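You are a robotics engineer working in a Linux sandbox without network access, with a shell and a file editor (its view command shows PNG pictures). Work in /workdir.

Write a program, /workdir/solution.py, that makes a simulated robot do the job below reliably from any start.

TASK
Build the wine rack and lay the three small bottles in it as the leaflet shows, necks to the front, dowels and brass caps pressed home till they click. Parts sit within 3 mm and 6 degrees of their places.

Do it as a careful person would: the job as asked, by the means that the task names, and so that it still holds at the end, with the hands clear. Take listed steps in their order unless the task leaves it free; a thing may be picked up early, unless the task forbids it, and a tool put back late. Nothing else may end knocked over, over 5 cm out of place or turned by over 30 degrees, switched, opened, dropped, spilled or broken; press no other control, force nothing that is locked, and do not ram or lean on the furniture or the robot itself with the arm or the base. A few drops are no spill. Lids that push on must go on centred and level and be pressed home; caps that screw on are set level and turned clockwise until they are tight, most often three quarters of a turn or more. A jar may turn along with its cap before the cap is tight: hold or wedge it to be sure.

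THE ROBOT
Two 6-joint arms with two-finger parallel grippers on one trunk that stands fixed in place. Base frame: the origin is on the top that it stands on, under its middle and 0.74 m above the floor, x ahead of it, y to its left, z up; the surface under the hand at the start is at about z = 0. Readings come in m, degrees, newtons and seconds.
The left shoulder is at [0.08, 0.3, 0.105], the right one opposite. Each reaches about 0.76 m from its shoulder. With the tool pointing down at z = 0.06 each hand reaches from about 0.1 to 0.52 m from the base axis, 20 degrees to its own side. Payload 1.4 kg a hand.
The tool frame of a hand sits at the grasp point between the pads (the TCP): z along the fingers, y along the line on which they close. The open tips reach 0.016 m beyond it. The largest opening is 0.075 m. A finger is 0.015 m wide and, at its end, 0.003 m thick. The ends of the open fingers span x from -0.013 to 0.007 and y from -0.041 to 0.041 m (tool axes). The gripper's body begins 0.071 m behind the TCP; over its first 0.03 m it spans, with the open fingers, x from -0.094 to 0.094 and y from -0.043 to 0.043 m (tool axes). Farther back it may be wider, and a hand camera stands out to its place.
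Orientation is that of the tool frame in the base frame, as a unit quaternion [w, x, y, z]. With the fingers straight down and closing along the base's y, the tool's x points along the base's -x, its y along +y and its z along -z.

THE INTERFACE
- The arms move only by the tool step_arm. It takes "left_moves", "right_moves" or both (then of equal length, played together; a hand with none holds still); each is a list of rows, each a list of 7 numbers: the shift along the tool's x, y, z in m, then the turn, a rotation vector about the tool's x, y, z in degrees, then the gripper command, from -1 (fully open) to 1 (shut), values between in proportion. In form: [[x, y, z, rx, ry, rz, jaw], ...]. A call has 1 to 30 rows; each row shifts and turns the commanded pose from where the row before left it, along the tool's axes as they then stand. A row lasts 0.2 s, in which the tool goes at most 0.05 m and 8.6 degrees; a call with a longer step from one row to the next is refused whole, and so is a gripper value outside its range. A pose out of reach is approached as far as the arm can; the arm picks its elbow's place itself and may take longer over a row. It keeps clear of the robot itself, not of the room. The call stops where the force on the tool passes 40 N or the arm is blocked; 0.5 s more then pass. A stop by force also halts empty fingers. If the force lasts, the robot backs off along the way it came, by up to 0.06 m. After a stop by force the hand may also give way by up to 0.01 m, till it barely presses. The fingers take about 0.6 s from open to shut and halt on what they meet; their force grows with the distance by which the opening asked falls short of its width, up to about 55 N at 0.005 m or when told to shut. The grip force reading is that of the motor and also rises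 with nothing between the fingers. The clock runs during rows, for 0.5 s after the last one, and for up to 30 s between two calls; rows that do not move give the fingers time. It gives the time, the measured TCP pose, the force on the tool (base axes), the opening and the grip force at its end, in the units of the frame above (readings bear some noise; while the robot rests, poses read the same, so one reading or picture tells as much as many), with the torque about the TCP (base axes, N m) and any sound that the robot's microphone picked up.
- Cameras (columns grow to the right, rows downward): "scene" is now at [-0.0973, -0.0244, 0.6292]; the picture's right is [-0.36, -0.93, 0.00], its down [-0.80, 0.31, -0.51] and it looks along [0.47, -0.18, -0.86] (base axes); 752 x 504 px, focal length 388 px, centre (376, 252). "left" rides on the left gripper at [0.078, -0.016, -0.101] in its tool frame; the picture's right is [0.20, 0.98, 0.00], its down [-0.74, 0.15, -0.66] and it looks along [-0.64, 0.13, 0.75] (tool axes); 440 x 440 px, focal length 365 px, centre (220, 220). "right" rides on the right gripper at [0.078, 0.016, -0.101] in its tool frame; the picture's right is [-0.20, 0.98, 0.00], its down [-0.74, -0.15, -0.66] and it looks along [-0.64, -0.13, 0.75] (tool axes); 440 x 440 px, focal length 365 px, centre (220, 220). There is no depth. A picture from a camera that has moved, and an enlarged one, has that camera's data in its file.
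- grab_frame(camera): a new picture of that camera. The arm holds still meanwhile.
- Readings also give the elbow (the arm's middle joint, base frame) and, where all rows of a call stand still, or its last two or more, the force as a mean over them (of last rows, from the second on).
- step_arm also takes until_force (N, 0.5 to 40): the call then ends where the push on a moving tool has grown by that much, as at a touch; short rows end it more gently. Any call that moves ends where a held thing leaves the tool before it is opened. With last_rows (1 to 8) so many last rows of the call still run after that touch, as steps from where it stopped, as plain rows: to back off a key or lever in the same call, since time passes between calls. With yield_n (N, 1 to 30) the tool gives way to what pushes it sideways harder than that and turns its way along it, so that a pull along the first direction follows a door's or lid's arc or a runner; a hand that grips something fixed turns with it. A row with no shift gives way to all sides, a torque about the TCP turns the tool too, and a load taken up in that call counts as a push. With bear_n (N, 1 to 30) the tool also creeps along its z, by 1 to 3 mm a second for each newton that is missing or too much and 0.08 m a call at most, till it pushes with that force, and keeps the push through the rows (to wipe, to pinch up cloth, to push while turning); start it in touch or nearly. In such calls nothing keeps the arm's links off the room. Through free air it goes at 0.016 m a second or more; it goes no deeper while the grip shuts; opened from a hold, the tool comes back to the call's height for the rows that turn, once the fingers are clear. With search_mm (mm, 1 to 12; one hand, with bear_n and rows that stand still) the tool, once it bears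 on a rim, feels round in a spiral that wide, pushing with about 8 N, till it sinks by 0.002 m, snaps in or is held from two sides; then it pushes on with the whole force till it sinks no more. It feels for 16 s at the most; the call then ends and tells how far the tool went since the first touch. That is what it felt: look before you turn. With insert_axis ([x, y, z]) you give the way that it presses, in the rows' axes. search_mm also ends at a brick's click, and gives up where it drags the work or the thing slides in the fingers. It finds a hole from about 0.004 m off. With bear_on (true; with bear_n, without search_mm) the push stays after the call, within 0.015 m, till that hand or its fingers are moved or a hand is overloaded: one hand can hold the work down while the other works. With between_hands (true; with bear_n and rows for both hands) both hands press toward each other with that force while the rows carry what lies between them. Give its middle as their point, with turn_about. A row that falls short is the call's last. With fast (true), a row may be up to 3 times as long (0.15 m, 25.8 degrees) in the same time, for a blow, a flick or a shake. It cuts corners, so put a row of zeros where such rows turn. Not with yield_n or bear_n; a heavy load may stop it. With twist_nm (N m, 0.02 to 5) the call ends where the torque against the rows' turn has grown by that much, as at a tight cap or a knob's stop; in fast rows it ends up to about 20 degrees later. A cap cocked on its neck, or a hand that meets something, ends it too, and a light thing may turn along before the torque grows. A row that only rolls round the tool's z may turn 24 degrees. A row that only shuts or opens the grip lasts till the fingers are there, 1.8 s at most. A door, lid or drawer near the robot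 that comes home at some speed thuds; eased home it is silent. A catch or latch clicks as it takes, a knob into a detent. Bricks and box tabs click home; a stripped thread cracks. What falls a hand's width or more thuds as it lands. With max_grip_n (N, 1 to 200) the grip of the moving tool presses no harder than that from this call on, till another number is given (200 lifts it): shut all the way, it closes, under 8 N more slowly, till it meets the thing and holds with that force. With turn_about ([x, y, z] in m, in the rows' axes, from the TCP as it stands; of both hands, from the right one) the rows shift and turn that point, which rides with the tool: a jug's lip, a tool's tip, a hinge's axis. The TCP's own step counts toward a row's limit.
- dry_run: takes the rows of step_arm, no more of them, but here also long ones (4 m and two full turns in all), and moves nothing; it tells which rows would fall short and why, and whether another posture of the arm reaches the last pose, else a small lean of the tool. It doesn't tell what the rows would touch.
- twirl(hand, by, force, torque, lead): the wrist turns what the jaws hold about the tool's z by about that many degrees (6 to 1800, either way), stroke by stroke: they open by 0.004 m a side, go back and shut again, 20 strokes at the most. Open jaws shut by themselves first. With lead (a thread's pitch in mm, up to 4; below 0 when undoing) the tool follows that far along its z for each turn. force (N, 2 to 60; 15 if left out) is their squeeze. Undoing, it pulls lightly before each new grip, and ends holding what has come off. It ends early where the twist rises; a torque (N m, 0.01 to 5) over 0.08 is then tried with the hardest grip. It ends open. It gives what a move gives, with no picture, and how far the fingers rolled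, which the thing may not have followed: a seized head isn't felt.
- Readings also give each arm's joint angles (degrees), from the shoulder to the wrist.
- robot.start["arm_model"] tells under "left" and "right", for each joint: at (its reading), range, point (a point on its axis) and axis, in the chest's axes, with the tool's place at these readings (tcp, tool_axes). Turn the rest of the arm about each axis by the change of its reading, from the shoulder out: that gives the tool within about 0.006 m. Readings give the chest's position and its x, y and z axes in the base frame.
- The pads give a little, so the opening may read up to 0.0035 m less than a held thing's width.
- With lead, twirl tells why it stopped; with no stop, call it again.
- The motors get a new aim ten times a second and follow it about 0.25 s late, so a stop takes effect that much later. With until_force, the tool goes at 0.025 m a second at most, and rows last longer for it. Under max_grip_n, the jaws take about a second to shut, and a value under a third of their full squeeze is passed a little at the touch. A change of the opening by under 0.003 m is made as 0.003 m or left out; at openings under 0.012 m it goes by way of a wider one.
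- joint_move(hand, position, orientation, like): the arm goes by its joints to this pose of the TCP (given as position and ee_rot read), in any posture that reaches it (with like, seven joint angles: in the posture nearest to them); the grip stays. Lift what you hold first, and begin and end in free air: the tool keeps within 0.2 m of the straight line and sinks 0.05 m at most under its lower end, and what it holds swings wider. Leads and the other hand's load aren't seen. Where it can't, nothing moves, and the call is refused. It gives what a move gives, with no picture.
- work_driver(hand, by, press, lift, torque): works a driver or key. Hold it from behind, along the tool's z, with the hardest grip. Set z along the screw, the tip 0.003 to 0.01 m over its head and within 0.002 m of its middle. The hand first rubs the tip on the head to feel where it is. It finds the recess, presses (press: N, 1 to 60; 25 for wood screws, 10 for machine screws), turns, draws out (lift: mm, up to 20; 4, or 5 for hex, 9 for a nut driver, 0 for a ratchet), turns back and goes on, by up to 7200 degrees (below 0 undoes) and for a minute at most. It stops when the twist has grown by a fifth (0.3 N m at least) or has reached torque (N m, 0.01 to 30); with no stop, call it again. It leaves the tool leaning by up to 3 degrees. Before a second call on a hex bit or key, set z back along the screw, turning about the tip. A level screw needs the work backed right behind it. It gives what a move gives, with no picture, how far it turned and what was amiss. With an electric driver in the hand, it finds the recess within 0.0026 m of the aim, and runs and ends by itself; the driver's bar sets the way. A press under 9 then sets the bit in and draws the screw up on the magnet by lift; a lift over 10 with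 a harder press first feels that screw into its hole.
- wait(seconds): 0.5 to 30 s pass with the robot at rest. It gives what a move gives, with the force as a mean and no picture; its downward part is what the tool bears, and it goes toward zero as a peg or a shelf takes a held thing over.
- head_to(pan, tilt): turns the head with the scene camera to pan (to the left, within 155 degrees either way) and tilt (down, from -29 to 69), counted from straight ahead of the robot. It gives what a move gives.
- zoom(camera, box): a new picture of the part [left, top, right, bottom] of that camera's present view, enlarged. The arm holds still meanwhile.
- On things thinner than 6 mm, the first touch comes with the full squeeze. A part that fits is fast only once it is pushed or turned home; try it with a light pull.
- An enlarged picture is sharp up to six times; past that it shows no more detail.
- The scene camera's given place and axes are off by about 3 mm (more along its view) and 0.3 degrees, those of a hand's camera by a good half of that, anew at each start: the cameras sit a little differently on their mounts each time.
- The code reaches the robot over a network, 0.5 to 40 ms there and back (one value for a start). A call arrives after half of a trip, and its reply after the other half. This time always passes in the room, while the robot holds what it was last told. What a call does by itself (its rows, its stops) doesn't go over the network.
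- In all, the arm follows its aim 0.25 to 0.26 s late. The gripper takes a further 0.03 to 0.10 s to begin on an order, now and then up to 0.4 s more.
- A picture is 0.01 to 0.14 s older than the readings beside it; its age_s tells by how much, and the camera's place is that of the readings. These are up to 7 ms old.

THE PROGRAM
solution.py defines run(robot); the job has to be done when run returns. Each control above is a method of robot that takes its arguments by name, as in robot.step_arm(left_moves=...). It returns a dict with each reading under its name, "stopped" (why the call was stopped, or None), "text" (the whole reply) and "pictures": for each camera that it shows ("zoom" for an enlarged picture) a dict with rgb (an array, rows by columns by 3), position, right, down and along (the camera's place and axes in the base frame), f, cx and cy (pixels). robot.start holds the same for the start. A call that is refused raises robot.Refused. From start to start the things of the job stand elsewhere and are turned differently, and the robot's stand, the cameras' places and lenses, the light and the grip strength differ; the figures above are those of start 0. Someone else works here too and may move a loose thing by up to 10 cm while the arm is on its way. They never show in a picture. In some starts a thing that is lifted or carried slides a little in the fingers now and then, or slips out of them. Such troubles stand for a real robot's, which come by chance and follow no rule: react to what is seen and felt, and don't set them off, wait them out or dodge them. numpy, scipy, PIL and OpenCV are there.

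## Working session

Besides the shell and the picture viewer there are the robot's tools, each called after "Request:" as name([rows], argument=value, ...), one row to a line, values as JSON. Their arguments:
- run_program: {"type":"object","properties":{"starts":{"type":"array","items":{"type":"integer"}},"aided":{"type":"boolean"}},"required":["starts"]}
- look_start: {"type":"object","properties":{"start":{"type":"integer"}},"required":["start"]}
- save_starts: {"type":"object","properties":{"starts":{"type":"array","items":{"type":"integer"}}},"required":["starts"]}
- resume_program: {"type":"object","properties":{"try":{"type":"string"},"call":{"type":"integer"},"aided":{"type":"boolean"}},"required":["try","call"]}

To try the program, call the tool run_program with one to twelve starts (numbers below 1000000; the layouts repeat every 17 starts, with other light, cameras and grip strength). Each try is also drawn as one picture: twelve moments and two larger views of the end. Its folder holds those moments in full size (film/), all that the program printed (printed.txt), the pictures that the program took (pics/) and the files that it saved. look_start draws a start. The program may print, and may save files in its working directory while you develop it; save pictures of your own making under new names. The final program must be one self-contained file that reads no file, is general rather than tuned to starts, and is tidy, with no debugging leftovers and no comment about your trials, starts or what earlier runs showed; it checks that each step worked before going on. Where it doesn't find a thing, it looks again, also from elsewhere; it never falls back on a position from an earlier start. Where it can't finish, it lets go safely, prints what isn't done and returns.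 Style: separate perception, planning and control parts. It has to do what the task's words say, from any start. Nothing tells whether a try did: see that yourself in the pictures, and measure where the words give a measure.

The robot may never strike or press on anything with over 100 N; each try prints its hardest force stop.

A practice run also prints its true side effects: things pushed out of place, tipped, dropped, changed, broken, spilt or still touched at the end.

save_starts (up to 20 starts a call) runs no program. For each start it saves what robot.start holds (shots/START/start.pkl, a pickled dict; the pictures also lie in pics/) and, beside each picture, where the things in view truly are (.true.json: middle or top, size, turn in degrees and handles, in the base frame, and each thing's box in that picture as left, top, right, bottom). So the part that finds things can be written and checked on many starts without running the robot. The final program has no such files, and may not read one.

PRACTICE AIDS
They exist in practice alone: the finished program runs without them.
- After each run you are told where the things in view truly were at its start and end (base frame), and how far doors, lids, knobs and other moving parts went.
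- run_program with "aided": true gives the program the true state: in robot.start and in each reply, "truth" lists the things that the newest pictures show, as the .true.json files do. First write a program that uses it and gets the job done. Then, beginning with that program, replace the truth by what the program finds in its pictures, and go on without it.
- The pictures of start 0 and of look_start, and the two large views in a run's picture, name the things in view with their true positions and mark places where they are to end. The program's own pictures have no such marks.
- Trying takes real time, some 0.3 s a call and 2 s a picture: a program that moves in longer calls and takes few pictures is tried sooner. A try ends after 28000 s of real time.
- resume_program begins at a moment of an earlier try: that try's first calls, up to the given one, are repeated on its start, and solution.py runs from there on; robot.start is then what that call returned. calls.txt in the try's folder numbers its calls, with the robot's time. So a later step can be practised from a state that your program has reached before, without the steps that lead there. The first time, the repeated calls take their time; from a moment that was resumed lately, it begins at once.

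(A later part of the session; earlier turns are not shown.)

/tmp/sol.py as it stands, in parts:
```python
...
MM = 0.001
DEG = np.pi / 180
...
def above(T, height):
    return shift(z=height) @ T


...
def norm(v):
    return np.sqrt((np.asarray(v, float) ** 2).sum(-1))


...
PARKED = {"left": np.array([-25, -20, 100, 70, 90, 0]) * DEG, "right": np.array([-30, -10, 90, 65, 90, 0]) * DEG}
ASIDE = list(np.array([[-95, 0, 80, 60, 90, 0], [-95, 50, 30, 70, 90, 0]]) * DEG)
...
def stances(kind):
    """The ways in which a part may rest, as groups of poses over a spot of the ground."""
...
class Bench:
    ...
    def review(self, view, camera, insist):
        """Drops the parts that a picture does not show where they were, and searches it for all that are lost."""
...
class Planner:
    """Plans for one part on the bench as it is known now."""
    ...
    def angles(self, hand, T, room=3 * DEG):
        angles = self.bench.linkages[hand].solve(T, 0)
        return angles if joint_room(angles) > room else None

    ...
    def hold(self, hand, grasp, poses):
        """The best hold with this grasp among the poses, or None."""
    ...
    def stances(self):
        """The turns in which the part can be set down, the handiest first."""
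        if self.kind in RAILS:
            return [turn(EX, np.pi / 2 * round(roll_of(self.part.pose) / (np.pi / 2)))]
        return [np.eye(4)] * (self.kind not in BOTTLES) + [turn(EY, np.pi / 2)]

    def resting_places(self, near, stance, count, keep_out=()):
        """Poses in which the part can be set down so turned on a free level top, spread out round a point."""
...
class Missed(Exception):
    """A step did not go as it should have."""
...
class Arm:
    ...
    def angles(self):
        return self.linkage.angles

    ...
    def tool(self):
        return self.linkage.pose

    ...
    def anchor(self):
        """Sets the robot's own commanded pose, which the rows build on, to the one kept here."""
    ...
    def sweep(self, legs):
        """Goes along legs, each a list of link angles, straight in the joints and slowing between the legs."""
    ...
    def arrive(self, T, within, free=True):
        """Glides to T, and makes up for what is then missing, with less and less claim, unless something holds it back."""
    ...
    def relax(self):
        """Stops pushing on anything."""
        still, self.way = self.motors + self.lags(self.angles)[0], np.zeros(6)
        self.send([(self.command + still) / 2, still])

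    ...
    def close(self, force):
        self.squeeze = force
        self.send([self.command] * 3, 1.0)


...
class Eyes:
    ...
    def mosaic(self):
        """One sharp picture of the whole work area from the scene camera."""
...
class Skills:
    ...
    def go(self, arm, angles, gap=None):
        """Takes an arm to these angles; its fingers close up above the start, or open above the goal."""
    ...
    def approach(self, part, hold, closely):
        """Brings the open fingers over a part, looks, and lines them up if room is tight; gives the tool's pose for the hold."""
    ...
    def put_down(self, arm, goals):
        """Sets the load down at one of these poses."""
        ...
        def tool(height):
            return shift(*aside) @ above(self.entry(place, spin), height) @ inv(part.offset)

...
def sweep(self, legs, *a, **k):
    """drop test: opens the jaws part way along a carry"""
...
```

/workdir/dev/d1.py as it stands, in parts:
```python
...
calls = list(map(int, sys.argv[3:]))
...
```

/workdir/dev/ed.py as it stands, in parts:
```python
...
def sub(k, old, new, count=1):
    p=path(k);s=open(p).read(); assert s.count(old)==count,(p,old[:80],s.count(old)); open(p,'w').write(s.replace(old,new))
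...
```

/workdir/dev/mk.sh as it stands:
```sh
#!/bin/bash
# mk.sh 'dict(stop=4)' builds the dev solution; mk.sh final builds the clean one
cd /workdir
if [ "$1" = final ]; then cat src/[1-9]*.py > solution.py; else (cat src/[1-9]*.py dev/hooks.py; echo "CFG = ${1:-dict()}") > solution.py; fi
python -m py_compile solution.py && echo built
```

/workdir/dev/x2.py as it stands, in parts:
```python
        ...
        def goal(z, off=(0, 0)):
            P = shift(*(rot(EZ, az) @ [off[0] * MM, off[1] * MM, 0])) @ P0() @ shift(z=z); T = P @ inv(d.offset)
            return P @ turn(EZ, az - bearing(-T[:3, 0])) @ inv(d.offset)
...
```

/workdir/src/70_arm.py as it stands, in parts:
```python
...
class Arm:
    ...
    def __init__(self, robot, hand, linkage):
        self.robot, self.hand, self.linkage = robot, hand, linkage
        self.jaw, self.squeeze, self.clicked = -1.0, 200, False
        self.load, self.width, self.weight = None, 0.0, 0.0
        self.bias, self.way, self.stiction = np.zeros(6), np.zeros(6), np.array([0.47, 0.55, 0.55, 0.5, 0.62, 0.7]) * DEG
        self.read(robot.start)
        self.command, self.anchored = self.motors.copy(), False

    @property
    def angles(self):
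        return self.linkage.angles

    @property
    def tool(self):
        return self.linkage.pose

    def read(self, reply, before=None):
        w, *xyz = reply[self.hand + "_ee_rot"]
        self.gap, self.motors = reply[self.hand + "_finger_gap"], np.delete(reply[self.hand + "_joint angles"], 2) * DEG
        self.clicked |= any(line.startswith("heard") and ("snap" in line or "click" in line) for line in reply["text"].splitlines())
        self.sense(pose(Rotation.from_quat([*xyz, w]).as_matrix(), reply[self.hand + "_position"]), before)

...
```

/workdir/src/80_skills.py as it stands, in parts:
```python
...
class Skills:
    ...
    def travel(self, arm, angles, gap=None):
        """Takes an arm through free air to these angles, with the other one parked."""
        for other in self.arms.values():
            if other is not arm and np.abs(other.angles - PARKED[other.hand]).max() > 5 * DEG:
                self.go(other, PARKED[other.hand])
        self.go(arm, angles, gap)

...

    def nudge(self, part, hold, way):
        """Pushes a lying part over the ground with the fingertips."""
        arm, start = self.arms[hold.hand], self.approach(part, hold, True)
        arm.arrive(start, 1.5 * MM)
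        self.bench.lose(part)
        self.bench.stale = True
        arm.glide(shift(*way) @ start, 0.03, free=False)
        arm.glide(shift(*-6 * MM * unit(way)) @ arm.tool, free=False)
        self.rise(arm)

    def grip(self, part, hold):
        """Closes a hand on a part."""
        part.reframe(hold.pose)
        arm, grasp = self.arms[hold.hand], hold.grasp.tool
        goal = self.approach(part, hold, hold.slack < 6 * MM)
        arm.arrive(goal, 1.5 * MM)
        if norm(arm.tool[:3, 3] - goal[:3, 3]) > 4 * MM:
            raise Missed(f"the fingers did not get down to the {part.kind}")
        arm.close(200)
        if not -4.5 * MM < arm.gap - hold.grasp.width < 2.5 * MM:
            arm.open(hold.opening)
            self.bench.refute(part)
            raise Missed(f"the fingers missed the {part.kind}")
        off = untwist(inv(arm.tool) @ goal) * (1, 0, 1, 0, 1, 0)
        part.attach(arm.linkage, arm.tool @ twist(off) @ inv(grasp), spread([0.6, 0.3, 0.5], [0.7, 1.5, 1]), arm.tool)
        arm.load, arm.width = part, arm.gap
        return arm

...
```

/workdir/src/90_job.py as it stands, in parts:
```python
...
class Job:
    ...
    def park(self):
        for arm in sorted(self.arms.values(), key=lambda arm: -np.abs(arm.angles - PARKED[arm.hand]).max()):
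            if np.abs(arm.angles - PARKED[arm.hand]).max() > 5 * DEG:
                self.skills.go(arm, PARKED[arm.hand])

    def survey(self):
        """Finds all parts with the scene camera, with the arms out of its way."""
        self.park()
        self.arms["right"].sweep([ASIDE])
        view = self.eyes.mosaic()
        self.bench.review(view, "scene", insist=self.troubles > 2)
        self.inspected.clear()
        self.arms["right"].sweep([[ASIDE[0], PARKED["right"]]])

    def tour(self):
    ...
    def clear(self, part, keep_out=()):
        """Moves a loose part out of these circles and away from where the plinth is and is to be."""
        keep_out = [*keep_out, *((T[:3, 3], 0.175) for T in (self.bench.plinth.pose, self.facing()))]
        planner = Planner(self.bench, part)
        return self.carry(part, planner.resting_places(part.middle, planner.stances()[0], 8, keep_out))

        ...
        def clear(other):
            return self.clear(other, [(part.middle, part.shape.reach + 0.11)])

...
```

```bash
cd /workdir; cat src/55_bench.py
```

```text
# ======================================================================================
# Perception: what is known of the bench
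# ======================================================================================

SEEN, GONE = 0.38, 0.22
SEARCH_ORDER = [(BOARDS, 0.4), (["plinth"], 0.5), (["leaflet"], 0.45), (BOTTLES, 0.45), (RAILS, 0.6),
                (["cap"], 0.55), (["post"], 0.55), (["dowel"], 0.48)]


def bridge(along, heights):
    """The heights at -1 and 1 of the line that lies on these points like a stick with its middle at 0."""
    a, b = along < -0.05, along > 0.05
    slopes = (heights[b] - heights[a, None]) / (along[b] - along[a, None])
    middles = heights[b] - slopes * along[b]
    best = middles.argmax()
    return middles.flat[best] + slopes.flat[best] * np.array([-1, 1])


class Bench:
    """The kit's parts, the arms and the cameras, kept up to date from pictures."""

    def __init__(self):
        self.belief = Belief()
        self.linkages = {hand: Linkage(self.belief, hand) for hand in SIDE}
        self.cameras = {hand: Frame(self.belief, self.linkages[hand], np.eye(4), spread([1.2, 1.2, 2], 0.15)) for hand in SIDE}
        self.cameras["scene"] = Frame(self.belief, None, np.eye(4), spread([3, 3, 5], 0.3))
        self.parts = [Part(self.belief, kind, SHAPES[kind]) for kind in KIT]
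        self.plinth, self.steps = self.parts[KIT.index("plinth")], leaflet()
        self.plinth.local = turn(EZ, -135 * DEG)
        self.refuted, self.stale = [], True

    def known(self, *kinds):
        return [part for part in self.parts if part.state != "lost" and (not kinds or part.kind in kinds)]

    def lost(self, *kinds):
        return [part for part in self.parts if part.state == "lost" and (not kinds or part.kind in kinds)]

    def free_places(self):
        """The empty places of the first step that has any."""
        return next((free for step in self.steps if (free := [place for place in step if not place.part])), [])

    def fill(self, place, part):
        """Notes a part as being in its place, whereby those of the steps before are built in."""
        place.part, part.state = part, "fitted"
        for step in takewhile(lambda step: place not in step, self.steps):
            for earlier in step:
                earlier.part.state = "built in"

    def leave(self, place, T):
        """Notes that a hand has left a part in its place at about T, as far as holes and pegs allow."""
        home, up = self.plinth.pose @ place.local, place.error(inv(self.plinth.pose) @ T)[1]
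        if place.kind not in BOTTLES:
            T = pose(T[:3, :3], (*home[:2, 3], T[2, 3]))
        place.part.attach(self.plinth, above(T, -up * (place.part.clicked or up < 0)), spread(1, 1.5))

    def vacate(self, part):
        part.state, part.clicked = "loose", False
        for place in chain(*self.steps):
            if place.part is part:
                place.part = None

    def lose(self, part):
        self.vacate(part)
        part.attach(None, part.pose, np.zeros((6, 6)))
        part.state = "lost"

    def refute(self, part):
        """Notes that a close look did not find a part where it was thought to be."""
        self.stale = True
        if part.state == "loose" and part.kind not in ["plinth", *FIXTURES]:
            self.refuted.append((part.kind, part.middle))
            self.lose(part)

    def touch(self, part, point, support, height):
        """Takes in that a point of one part rests on another at this height in its frame."""
        (A, JA), (B, JB) = part.linear(self.belief.mean), support.linear(self.belief.mean)
        spot = apply(A, point)
        self.belief.observe(np.r_[EZ, np.cross(spot, EZ)] @ (JA - JB), height - apply(inv(B), spot)[2], 0.5 * MM)

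    def ground(self, X, without=None):
        """The height of what lies under these places."""
        height = np.zeros(len(X))
        for part in self.known(*SUPPORTS):
            near = norm(X[:, :2] - part.middle[:2]) < part.shape.reach
            if part is not without and part.state != "held" and near.any():
                height[near] = np.maximum(height[near], part.shape.top(part.pose, X[near]))
        return height

    def set_down(self, part, T, eye=None, shifts=3.0, yaw=3.0):
        """Lets a part come to rest near T: it sinks or rises on the rays from the eye, or else straight."""
        def raised(point, height):
            return point + height * (EZ if eye is None else (eye - point) / (eye[2] - point[2]))

        shape, bar = part.shape, part.kind in RAILS
        if bar:
            T = rolled(shape, T, -wrap(roll_of(T), np.pi / 2))
        for _ in range(2):
            ground = self.ground(apply(T, shape.core), part) * (part.kind not in ["plinth", *FIXTURES])
            sunk = ground - apply(T, shape.skin)[:, 2]
            if bar:
                ends = apply(T, [(-110 * MM, 0, 0), (110 * MM, 0, 0)])
                a, b = map(raised, ends, bridge(shape.skin[:, 0] / (110 * MM), sunk))
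                T = pose(rot(np.cross(T[:3, 0], unit(b - a)), 1.0) @ T[:3, :3], (a + b) / 2)
            else:
                T = pose(T[:3, :3], raised(T[:3, 3], np.percentile(sunk, 99)))
        upright = T[2, 2] > 0.995
        sure = np.ptp(ground) < 0.3 * MM and (upright or bar) or part.kind == "cap" and upright
        lying = isinstance(shape, Turned) and T[2, 2] < 0.85
        flat = lying and np.ptp(ground) < 0.3 * MM and abs(T[2, 2]) < 0.05
        tilt, rise = (0.05, 0.15) if sure else (1.5, 0.7) if flat or part.kind in BOTTLES else (8, 3) if lying else (2.5, 2.5)
        cov = spread([shifts, shifts, rise], [tilt * (3 if bar else 1), tilt, 2.5 * yaw if lying else yaw])
        part.attach(None, T, cov, level(*apply(T, shape.middle), bearing(T[:, 0])))

    def covers(self, camera, without=()):
        """What may hide things from a camera, as shapes, poses and margins."""
        pieces = [(part.shape, part.pose, 0.0) for part in self.known() if part not in without]
        for hand, linkage in self.linkages.items():
            if hand == camera:
                pieces += [(PALM, linkage.pose, 3 * MM)]
                pieces += [(finger.shape, finger.pose, 1.2 * MM) for finger in linkage.fingers if finger not in without]
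            else:
                pieces += [(shape, T, 8 * MM) for shape, T in linkage.body(linkage.angles)]
        return pieces

    def match(self, view, camera, parts, slide=(), without=()):
        return align(self.belief, view, self.cameras[camera], parts, self.covers(camera, [*parts, *without]), slide)

    def accept(self, match):
        self.belief.mean, self.belief.cov = match.mean, match.cov

    def around(self, view, camera, part):
        return view.crop(view.pixels(apply(inv(self.cameras[camera].pose) @ part.pose, part.shape.skin)), 45)

    def shown(self, view, camera, part):
        """The share of a part's outline that the picture would show."""
        back = inv(self.cameras[camera].pose)
        covers = [(shape, back @ T, grow) for shape, T, grow in self.covers(camera, [part])]
        M = back @ part.pose
        P = apply(M, part.shape.outline(inv(M)[:3, 3], part.shape.reach / 8)[0])
        return np.mean(view.inside(view.pixels(P)) & (P[:, 2] > 0.02) & uncovered(P, covers))

    def look(self, view, camera, slide=None):
        """Takes in a picture; tells for each part that it shows well enough how well its edges were met.

        The parts in slide (by default all that are not held) may lie far off, all by the same amount.
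        """
        slide = [part for part in self.parts if part.state != "held"] if slide is None else slide
        back, parts = inv(self.cameras[camera].pose), []
        for part in self.known():
            P = apply(back @ part.pose, part.shape.skin)
            if (view.inside(view.pixels(P)) & (P[:, 2] > 0.02)).sum() > 3:
                parts.append(part)
                part.doubt(spread([0.12, 0.12, 0.03], 0.03))
        if camera in SIDE:
            parts += self.linkages[camera].fingers
            self.belief.loosen(self.linkages[camera].rest, spread(0.12, 0.04))
        support, astray = {}, []
        for last in (False, False, True):
            if parts:
                match = self.match(view, camera, parts, slide, astray)
                support.update({part: match.support[part] for part in parts if match.seen[part] > 10})
                self.stale |= any(match.support[part] < GONE and match.seen[part] > 25 and part.state == "loose" for part in parts)
                poor = [part for part in parts if support.get(part, 1) < SEEN and part.kind != "finger"]
                if not poor or last:
                    self.accept(match)
                    break
                astray += poor
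                parts = [part for part in parts if part not in astray]
        return support

    def refit(self, view, camera, part):
        """Takes it that a part has moved or slid, by as little as will do, if the picture shows so; gives its support."""
        def skin(match):
            return apply(inv(self.cameras[camera].linear(match.mean)[0]) @ part.linear(match.mean)[0], part.shape.skin)

        if part.parent is None:
            axes, doubts = shift(*part.middle), [spread([s, s, 0.05], [0.02, 0.02, s]) for s in (2, 8)]
        elif part.parent is self.plinth:
            axes, doubts = shift(*part.middle), [spread(1.5, 3)]
        else:
            axes, doubts = part.parent.pose, [spread([s, 0.1, s], [0.2, 2 * s, 0.2]) for s in (1.3, 5, 12)]
        mean, cov, near = self.belief.mean.copy(), self.belief.cov.copy(), norm(apply(inv(axes) @ part.pose, part.shape.skin)) < 50 * MM
        stayed = self.match(view, camera, [part], [part])
        moved = None
        for doubt in doubts:
            part.doubt(doubt, axes)
            trial = self.match(view, camera, [part], [part])
            moved = trial if not moved or trial.support[part] > moved.support[part] + 0.04 else moved
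            if moved.support[part] > max(0.6, stayed.support[part] - 0.05):
                break
        way = norm(np.cross(skin(moved) - skin(stayed), unit(skin(stayed))))[near].max(initial=0)
        if moved.support[part] > max(0.5, stayed.support[part] + (-0.05 if way > 1.3 * MM and moved.support[part] > 0.65 else 0.12)):
            self.accept(moved)
            return moved.support[part]
        self.belief.mean, self.belief.cov = mean, cov
        return stayed.support[part]

    def overlaps(self, part):
        skin = apply(part.pose, 0.7 * part.shape.skin + 0.3 * part.shape.middle)
        others = [other for other in self.known() if other is not part and ((other.kind in BOARDS) == (part.kind in BOARDS) or not part.upright)]
        return any(np.mean(other.shape.distance(apply(inv(other.pose), skin)) < -1.5 * MM) > 0.08 for other in others)

    def put(self, view, camera, part, T, board=None):
        """Supposes a lost part at T, free or in a board's seat; tells whether it could be seen there."""
        if board:
            part.attach(board, T, spread([1, 1, 3], 2) if board is self.plinth else spread([1, 1, 0.4], 1))
        else:
            self.set_down(part, T, self.cameras[camera].pose[:3, 3])
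        return self.shown(view, camera, part) > 0.25 and not self.overlaps(part)

    def test(self, search, view, camera, part, T, board=None):
        """How well a lost part fits the picture near T, and the match."""
        for _ in range(2):
            if not self.put(view, camera, part, T, board):
                return 0.0, None
            close = self.around(view, camera, part)
            match = self.match(close, camera, [part])
            T = part.linear(match.mean)[0]
            if board or match.support[part] < 0.35:
                break
        if part.shape.reach > 50 * MM or board:
            return match.support[part], match
        seen = self.cameras[camera].pose @ inv(self.cameras[camera].linear(match.mean)[0]) @ T
        return (search.merit(close, part.shape, seen, self.covers(camera, [part])) + match.support[part]) / 2, match

    def trials(self, search, view, camera, kind):
        """Poses that are worth testing for a lost part, each with the board whose seat it is."""
        part, (board_kind, seats) = self.lost(kind)[0], SLOTS.get(kind, ("", []))
        seats = [(board.pose @ T, board) for board in self.known(board_kind) for T in seats]
        seats += [(above(plinth.pose @ place.local, height), plinth) for plinth in self.known("plinth")
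                  for place in self.free_places() if place.kind == kind for height in (0, 8 * MM)]
        found = [seat for seat in seats if search.tint(kind, seat[0]) > 0.5]
        for group in stances(kind):
            free = ((T, None) for T in islice(search.propose(kind, group), 30) if self.put(view, camera, part, T))
            found += islice(free, len(self.lost(kind)) + 3)
        return found

    def search(self, view, camera, leniency=1.0):
        """Looks for the lost parts all over a picture, the large ones first."""
        def merit(kind, T, board):
            part = self.lost(kind)[0]
            fit, match = self.test(search, view, camera, part, T, board)
            return fit - 0.15 * sum(other == kind and norm(spot - part.middle) < 12 * MM for other, spot in self.refuted), match

        def explain():
            search.back = inv(self.cameras[camera].pose)
            for part in filterfalse(explained.__contains__, self.known()):
                explained.append(part)
                search.explain(part.shape, part.pose, self.covers(camera, [part]))
                if part.kind in ["leaflet", *BOTTLES]:
                    search.block(part.shape, part.pose)

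        if not self.lost():
            return
        search, explained = Search(view, self.cameras[camera].pose, self.ground, leniency), []
        explain()
        for kinds, least in SEARCH_ORDER:
            trials = [(kind, *trial) for kind in kinds if self.lost(kind) for trial in self.trials(search, view, camera, kind)]
            merits = [merit(kind, T, board)[0] + 0.1 * bool(board) + 0.05 * T[2, 2] for kind, T, board in trials]
            for index in np.argsort(merits)[::-1]:
                kind = trials[index][0]
                if merits[index] > 0.7 * least and self.lost(kind):
                    fit, match = merit(*trials[index])
                    if fit > least:
                        self.accept(match)
                        self.lost(kind)[0].state = "loose"
                        explain()

    def review(self, view, camera, insist):
        """Drops the parts that a picture does not show where they were, and searches it for all that are lost."""
        for _ in range(2):
            support, facing = self.look(view, camera), self.plinth.pose[:, 0]
            adrift = self.plinth.state == "lost" or support.get(self.plinth, 1) < SEEN
            for part in self.known():
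                least = {"loose": SEEN, "fitted": GONE}.get(part.state, 0)
                absurd = part.state == "loose" and not part.upright and self.overlaps(part)
                if (absurd or support.get(part, 1) < least) and not (adrift and part.parent is self.plinth):
                    self.lose(part)
            self.search(view, camera)
            if insist or any(part.shape.reach > 50 * MM for part in self.lost()):
                self.search(view, camera, 1.6)
            if facing @ self.plinth.pose[:, 0] < 0:
                self.plinth.reframe(self.plinth.pose @ turn(EZ, np.pi))
            if not adrift or all(part.parent is not self.plinth for part in self.parts):
                break
        self.stale = False
```

```bash
cd /workdir; cp -r src src_bak10; cat dev/ed.py
cd dev; python - <<'E'
from ed import *
sub('80', '''    def nudge(self, part, hold, way):
        """Pushes a lying part over the ground with the fingertips."""
        arm, start = self.arms[hold.hand], self.approach(part, hold, True)
        arm.arrive(start, 1.5 * MM)
''', '''    def descend(self, arm, part, goal):
        """Lowers the fingers to a part, with a halt on the way, in which the slow wrist catches up."""
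        for _ in range(2):
            arm.arrive(above(goal, 6 * MM), 2.5 * MM)
            arm.arrive(goal, 1.5 * MM)
            if norm(arm.tool[:3, 3] - goal[:3, 3]) < 4 * MM:
                return
        raise Missed(f"the fingers did not get down to the {part.kind}")

    def nudge(self, part, hold, way):
        """Pushes a lying part over the ground with the fingertips."""
        arm, start = self.arms[hold.hand], self.approach(part, hold, True)
        self.descend(arm, part, start)
''')
sub('80', '''        arm.arrive(goal, 1.5 * MM)
        if norm(arm.tool[:3, 3] - goal[:3, 3]) > 4 * MM:
            raise Missed(f"the fingers did not get down to the {part.kind}")
        arm.close(200)
''', '''        self.descend(arm, part, goal)
        arm.close(200)
''')
sub('90', '''            if np.abs(arm.angles - PARKED[arm.hand]).max() > 5 * DEG:
                self.skills.go(arm, PARKED[arm.hand])

    def survey''', '''            if arm.hand == "right" and arm.angles[0] < ASIDE[0][0] + 12 * DEG:
                arm.sweep([[ASIDE[0], PARKED["right"]]])
            elif not arm.parked:
                self.skills.go(arm, PARKED[arm.hand])

    def survey''')
sub('90', '''        self.park()
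        self.arms["right"].sweep([ASIDE])
        view = self.eyes.mosaic()
        self.bench.review(view, "scene", insist=self.troubles > 2)
        self.inspected.clear()
        self.arms["right"].sweep([[ASIDE[0], PARKED["right"]]])
''', '''        self.park()
        self.arms["right"].anchor()
        self.arms["right"].sweep([ASIDE])
        self.bench.review(self.eyes.mosaic(), "scene", insist=self.troubles > 2)
        self.inspected.clear()
        self.park()
''')
sub('90', '''            if np.abs(arm.angles - PARKED[arm.hand]).max() > 5 * DEG:
                arm.relax()
''', '''            if not arm.parked:
                arm.relax()
''')
sub('90', '''            for _ in range(2):
                if part := arm.load:
                    planner = Planner(self.bench, part)
                    goals = [T for stance in planner.stances() for T in planner.resting_places(part.middle, stance, 16)]
                    with suppress(Missed):
                        self.skills.put_down(arm, goals)
            if arm.load:
''', '''            for stance in 2 * Planner(self.bench, arm.load).stances() if arm.load else ():
                if part := arm.load:
                    with suppress(Missed):
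                        self.skills.put_down(arm, Planner(self.bench, part).resting_places(part.middle, stance, 24))
            if arm.load:
''')
sub('80', '''            if other is not arm and np.abs(other.angles - PARKED[other.hand]).max() > 5 * DEG:
''', '''            if other is not arm and not other.parked:
''')
sub('70', '''    def read(self, reply, before=None):''', '''    @property
    def parked(self):
        return np.abs(self.angles - PARKED[self.hand]).max() < 5 * DEG

    def read(self, reply, before=None):''')
E
cd ..; sed -i 's/key=lambda arm: -np.abs(arm.angles - PARKED\[arm.hand\]).max())/key=lambda arm: arm.parked)/' src/90_job.py; sed -n 20,40p src/90_job.py; dev/mk.sh 'dict()'
```

```text
import glob
def path(k): return glob.glob(f'/workdir/src/{k}_*.py')[0] if str(k).isdigit() else k
def sub(k, old, new, count=1):
    p=path(k);s=open(p).read(); assert s.count(old)==count,(p,old[:80],s.count(old)); open(p,'w').write(s.replace(old,new))
def between(k, a, b, new):
    p=path(k);s=open(p).read();i=s.index(a);j=s.index(b,i+1) if b else len(s);open(p,'w').write(s[:i]+new+s[j:])
        self.mishaps = (Missed, robot.Refused, np.linalg.LinAlgError)

    def park(self):
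        for arm in sorted(self.arms.values(), key=lambda arm: arm.parked):
            if arm.hand == "right" and arm.angles[0] < ASIDE[0][0] + 12 * DEG:
                arm.sweep([[ASIDE[0], PARKED["right"]]])
            elif not arm.parked:
                self.skills.go(arm, PARKED[arm.hand])

    def survey(self):
        """Finds all parts with the scene camera, with the arms out of its way."""
        self.park()
        self.arms["right"].anchor()
        self.arms["right"].sweep([ASIDE])
        self.bench.review(self.eyes.mosaic(), "scene", insist=self.troubles > 2)
        self.inspected.clear()
        self.park()

    def tour(self):
        """Looks the bench over with the hands' cameras, which also shows how far the arms are off their readings."""
        for hand, outlooks in OUTLOOKS.items():
built
```

```bash
cd /workdir; sed -i 's/for arm in sorted(self.arms.values(), key=lambda arm: arm.parked):/for arm in self.arms.values():/' src/90_job.py; dev/mk.sh 'dict()'; df -h /workdir | tail -1; du -sh runs
```

```text
built
/dev/vda        252G   11G   71G  13% /
8.1G	runs
```

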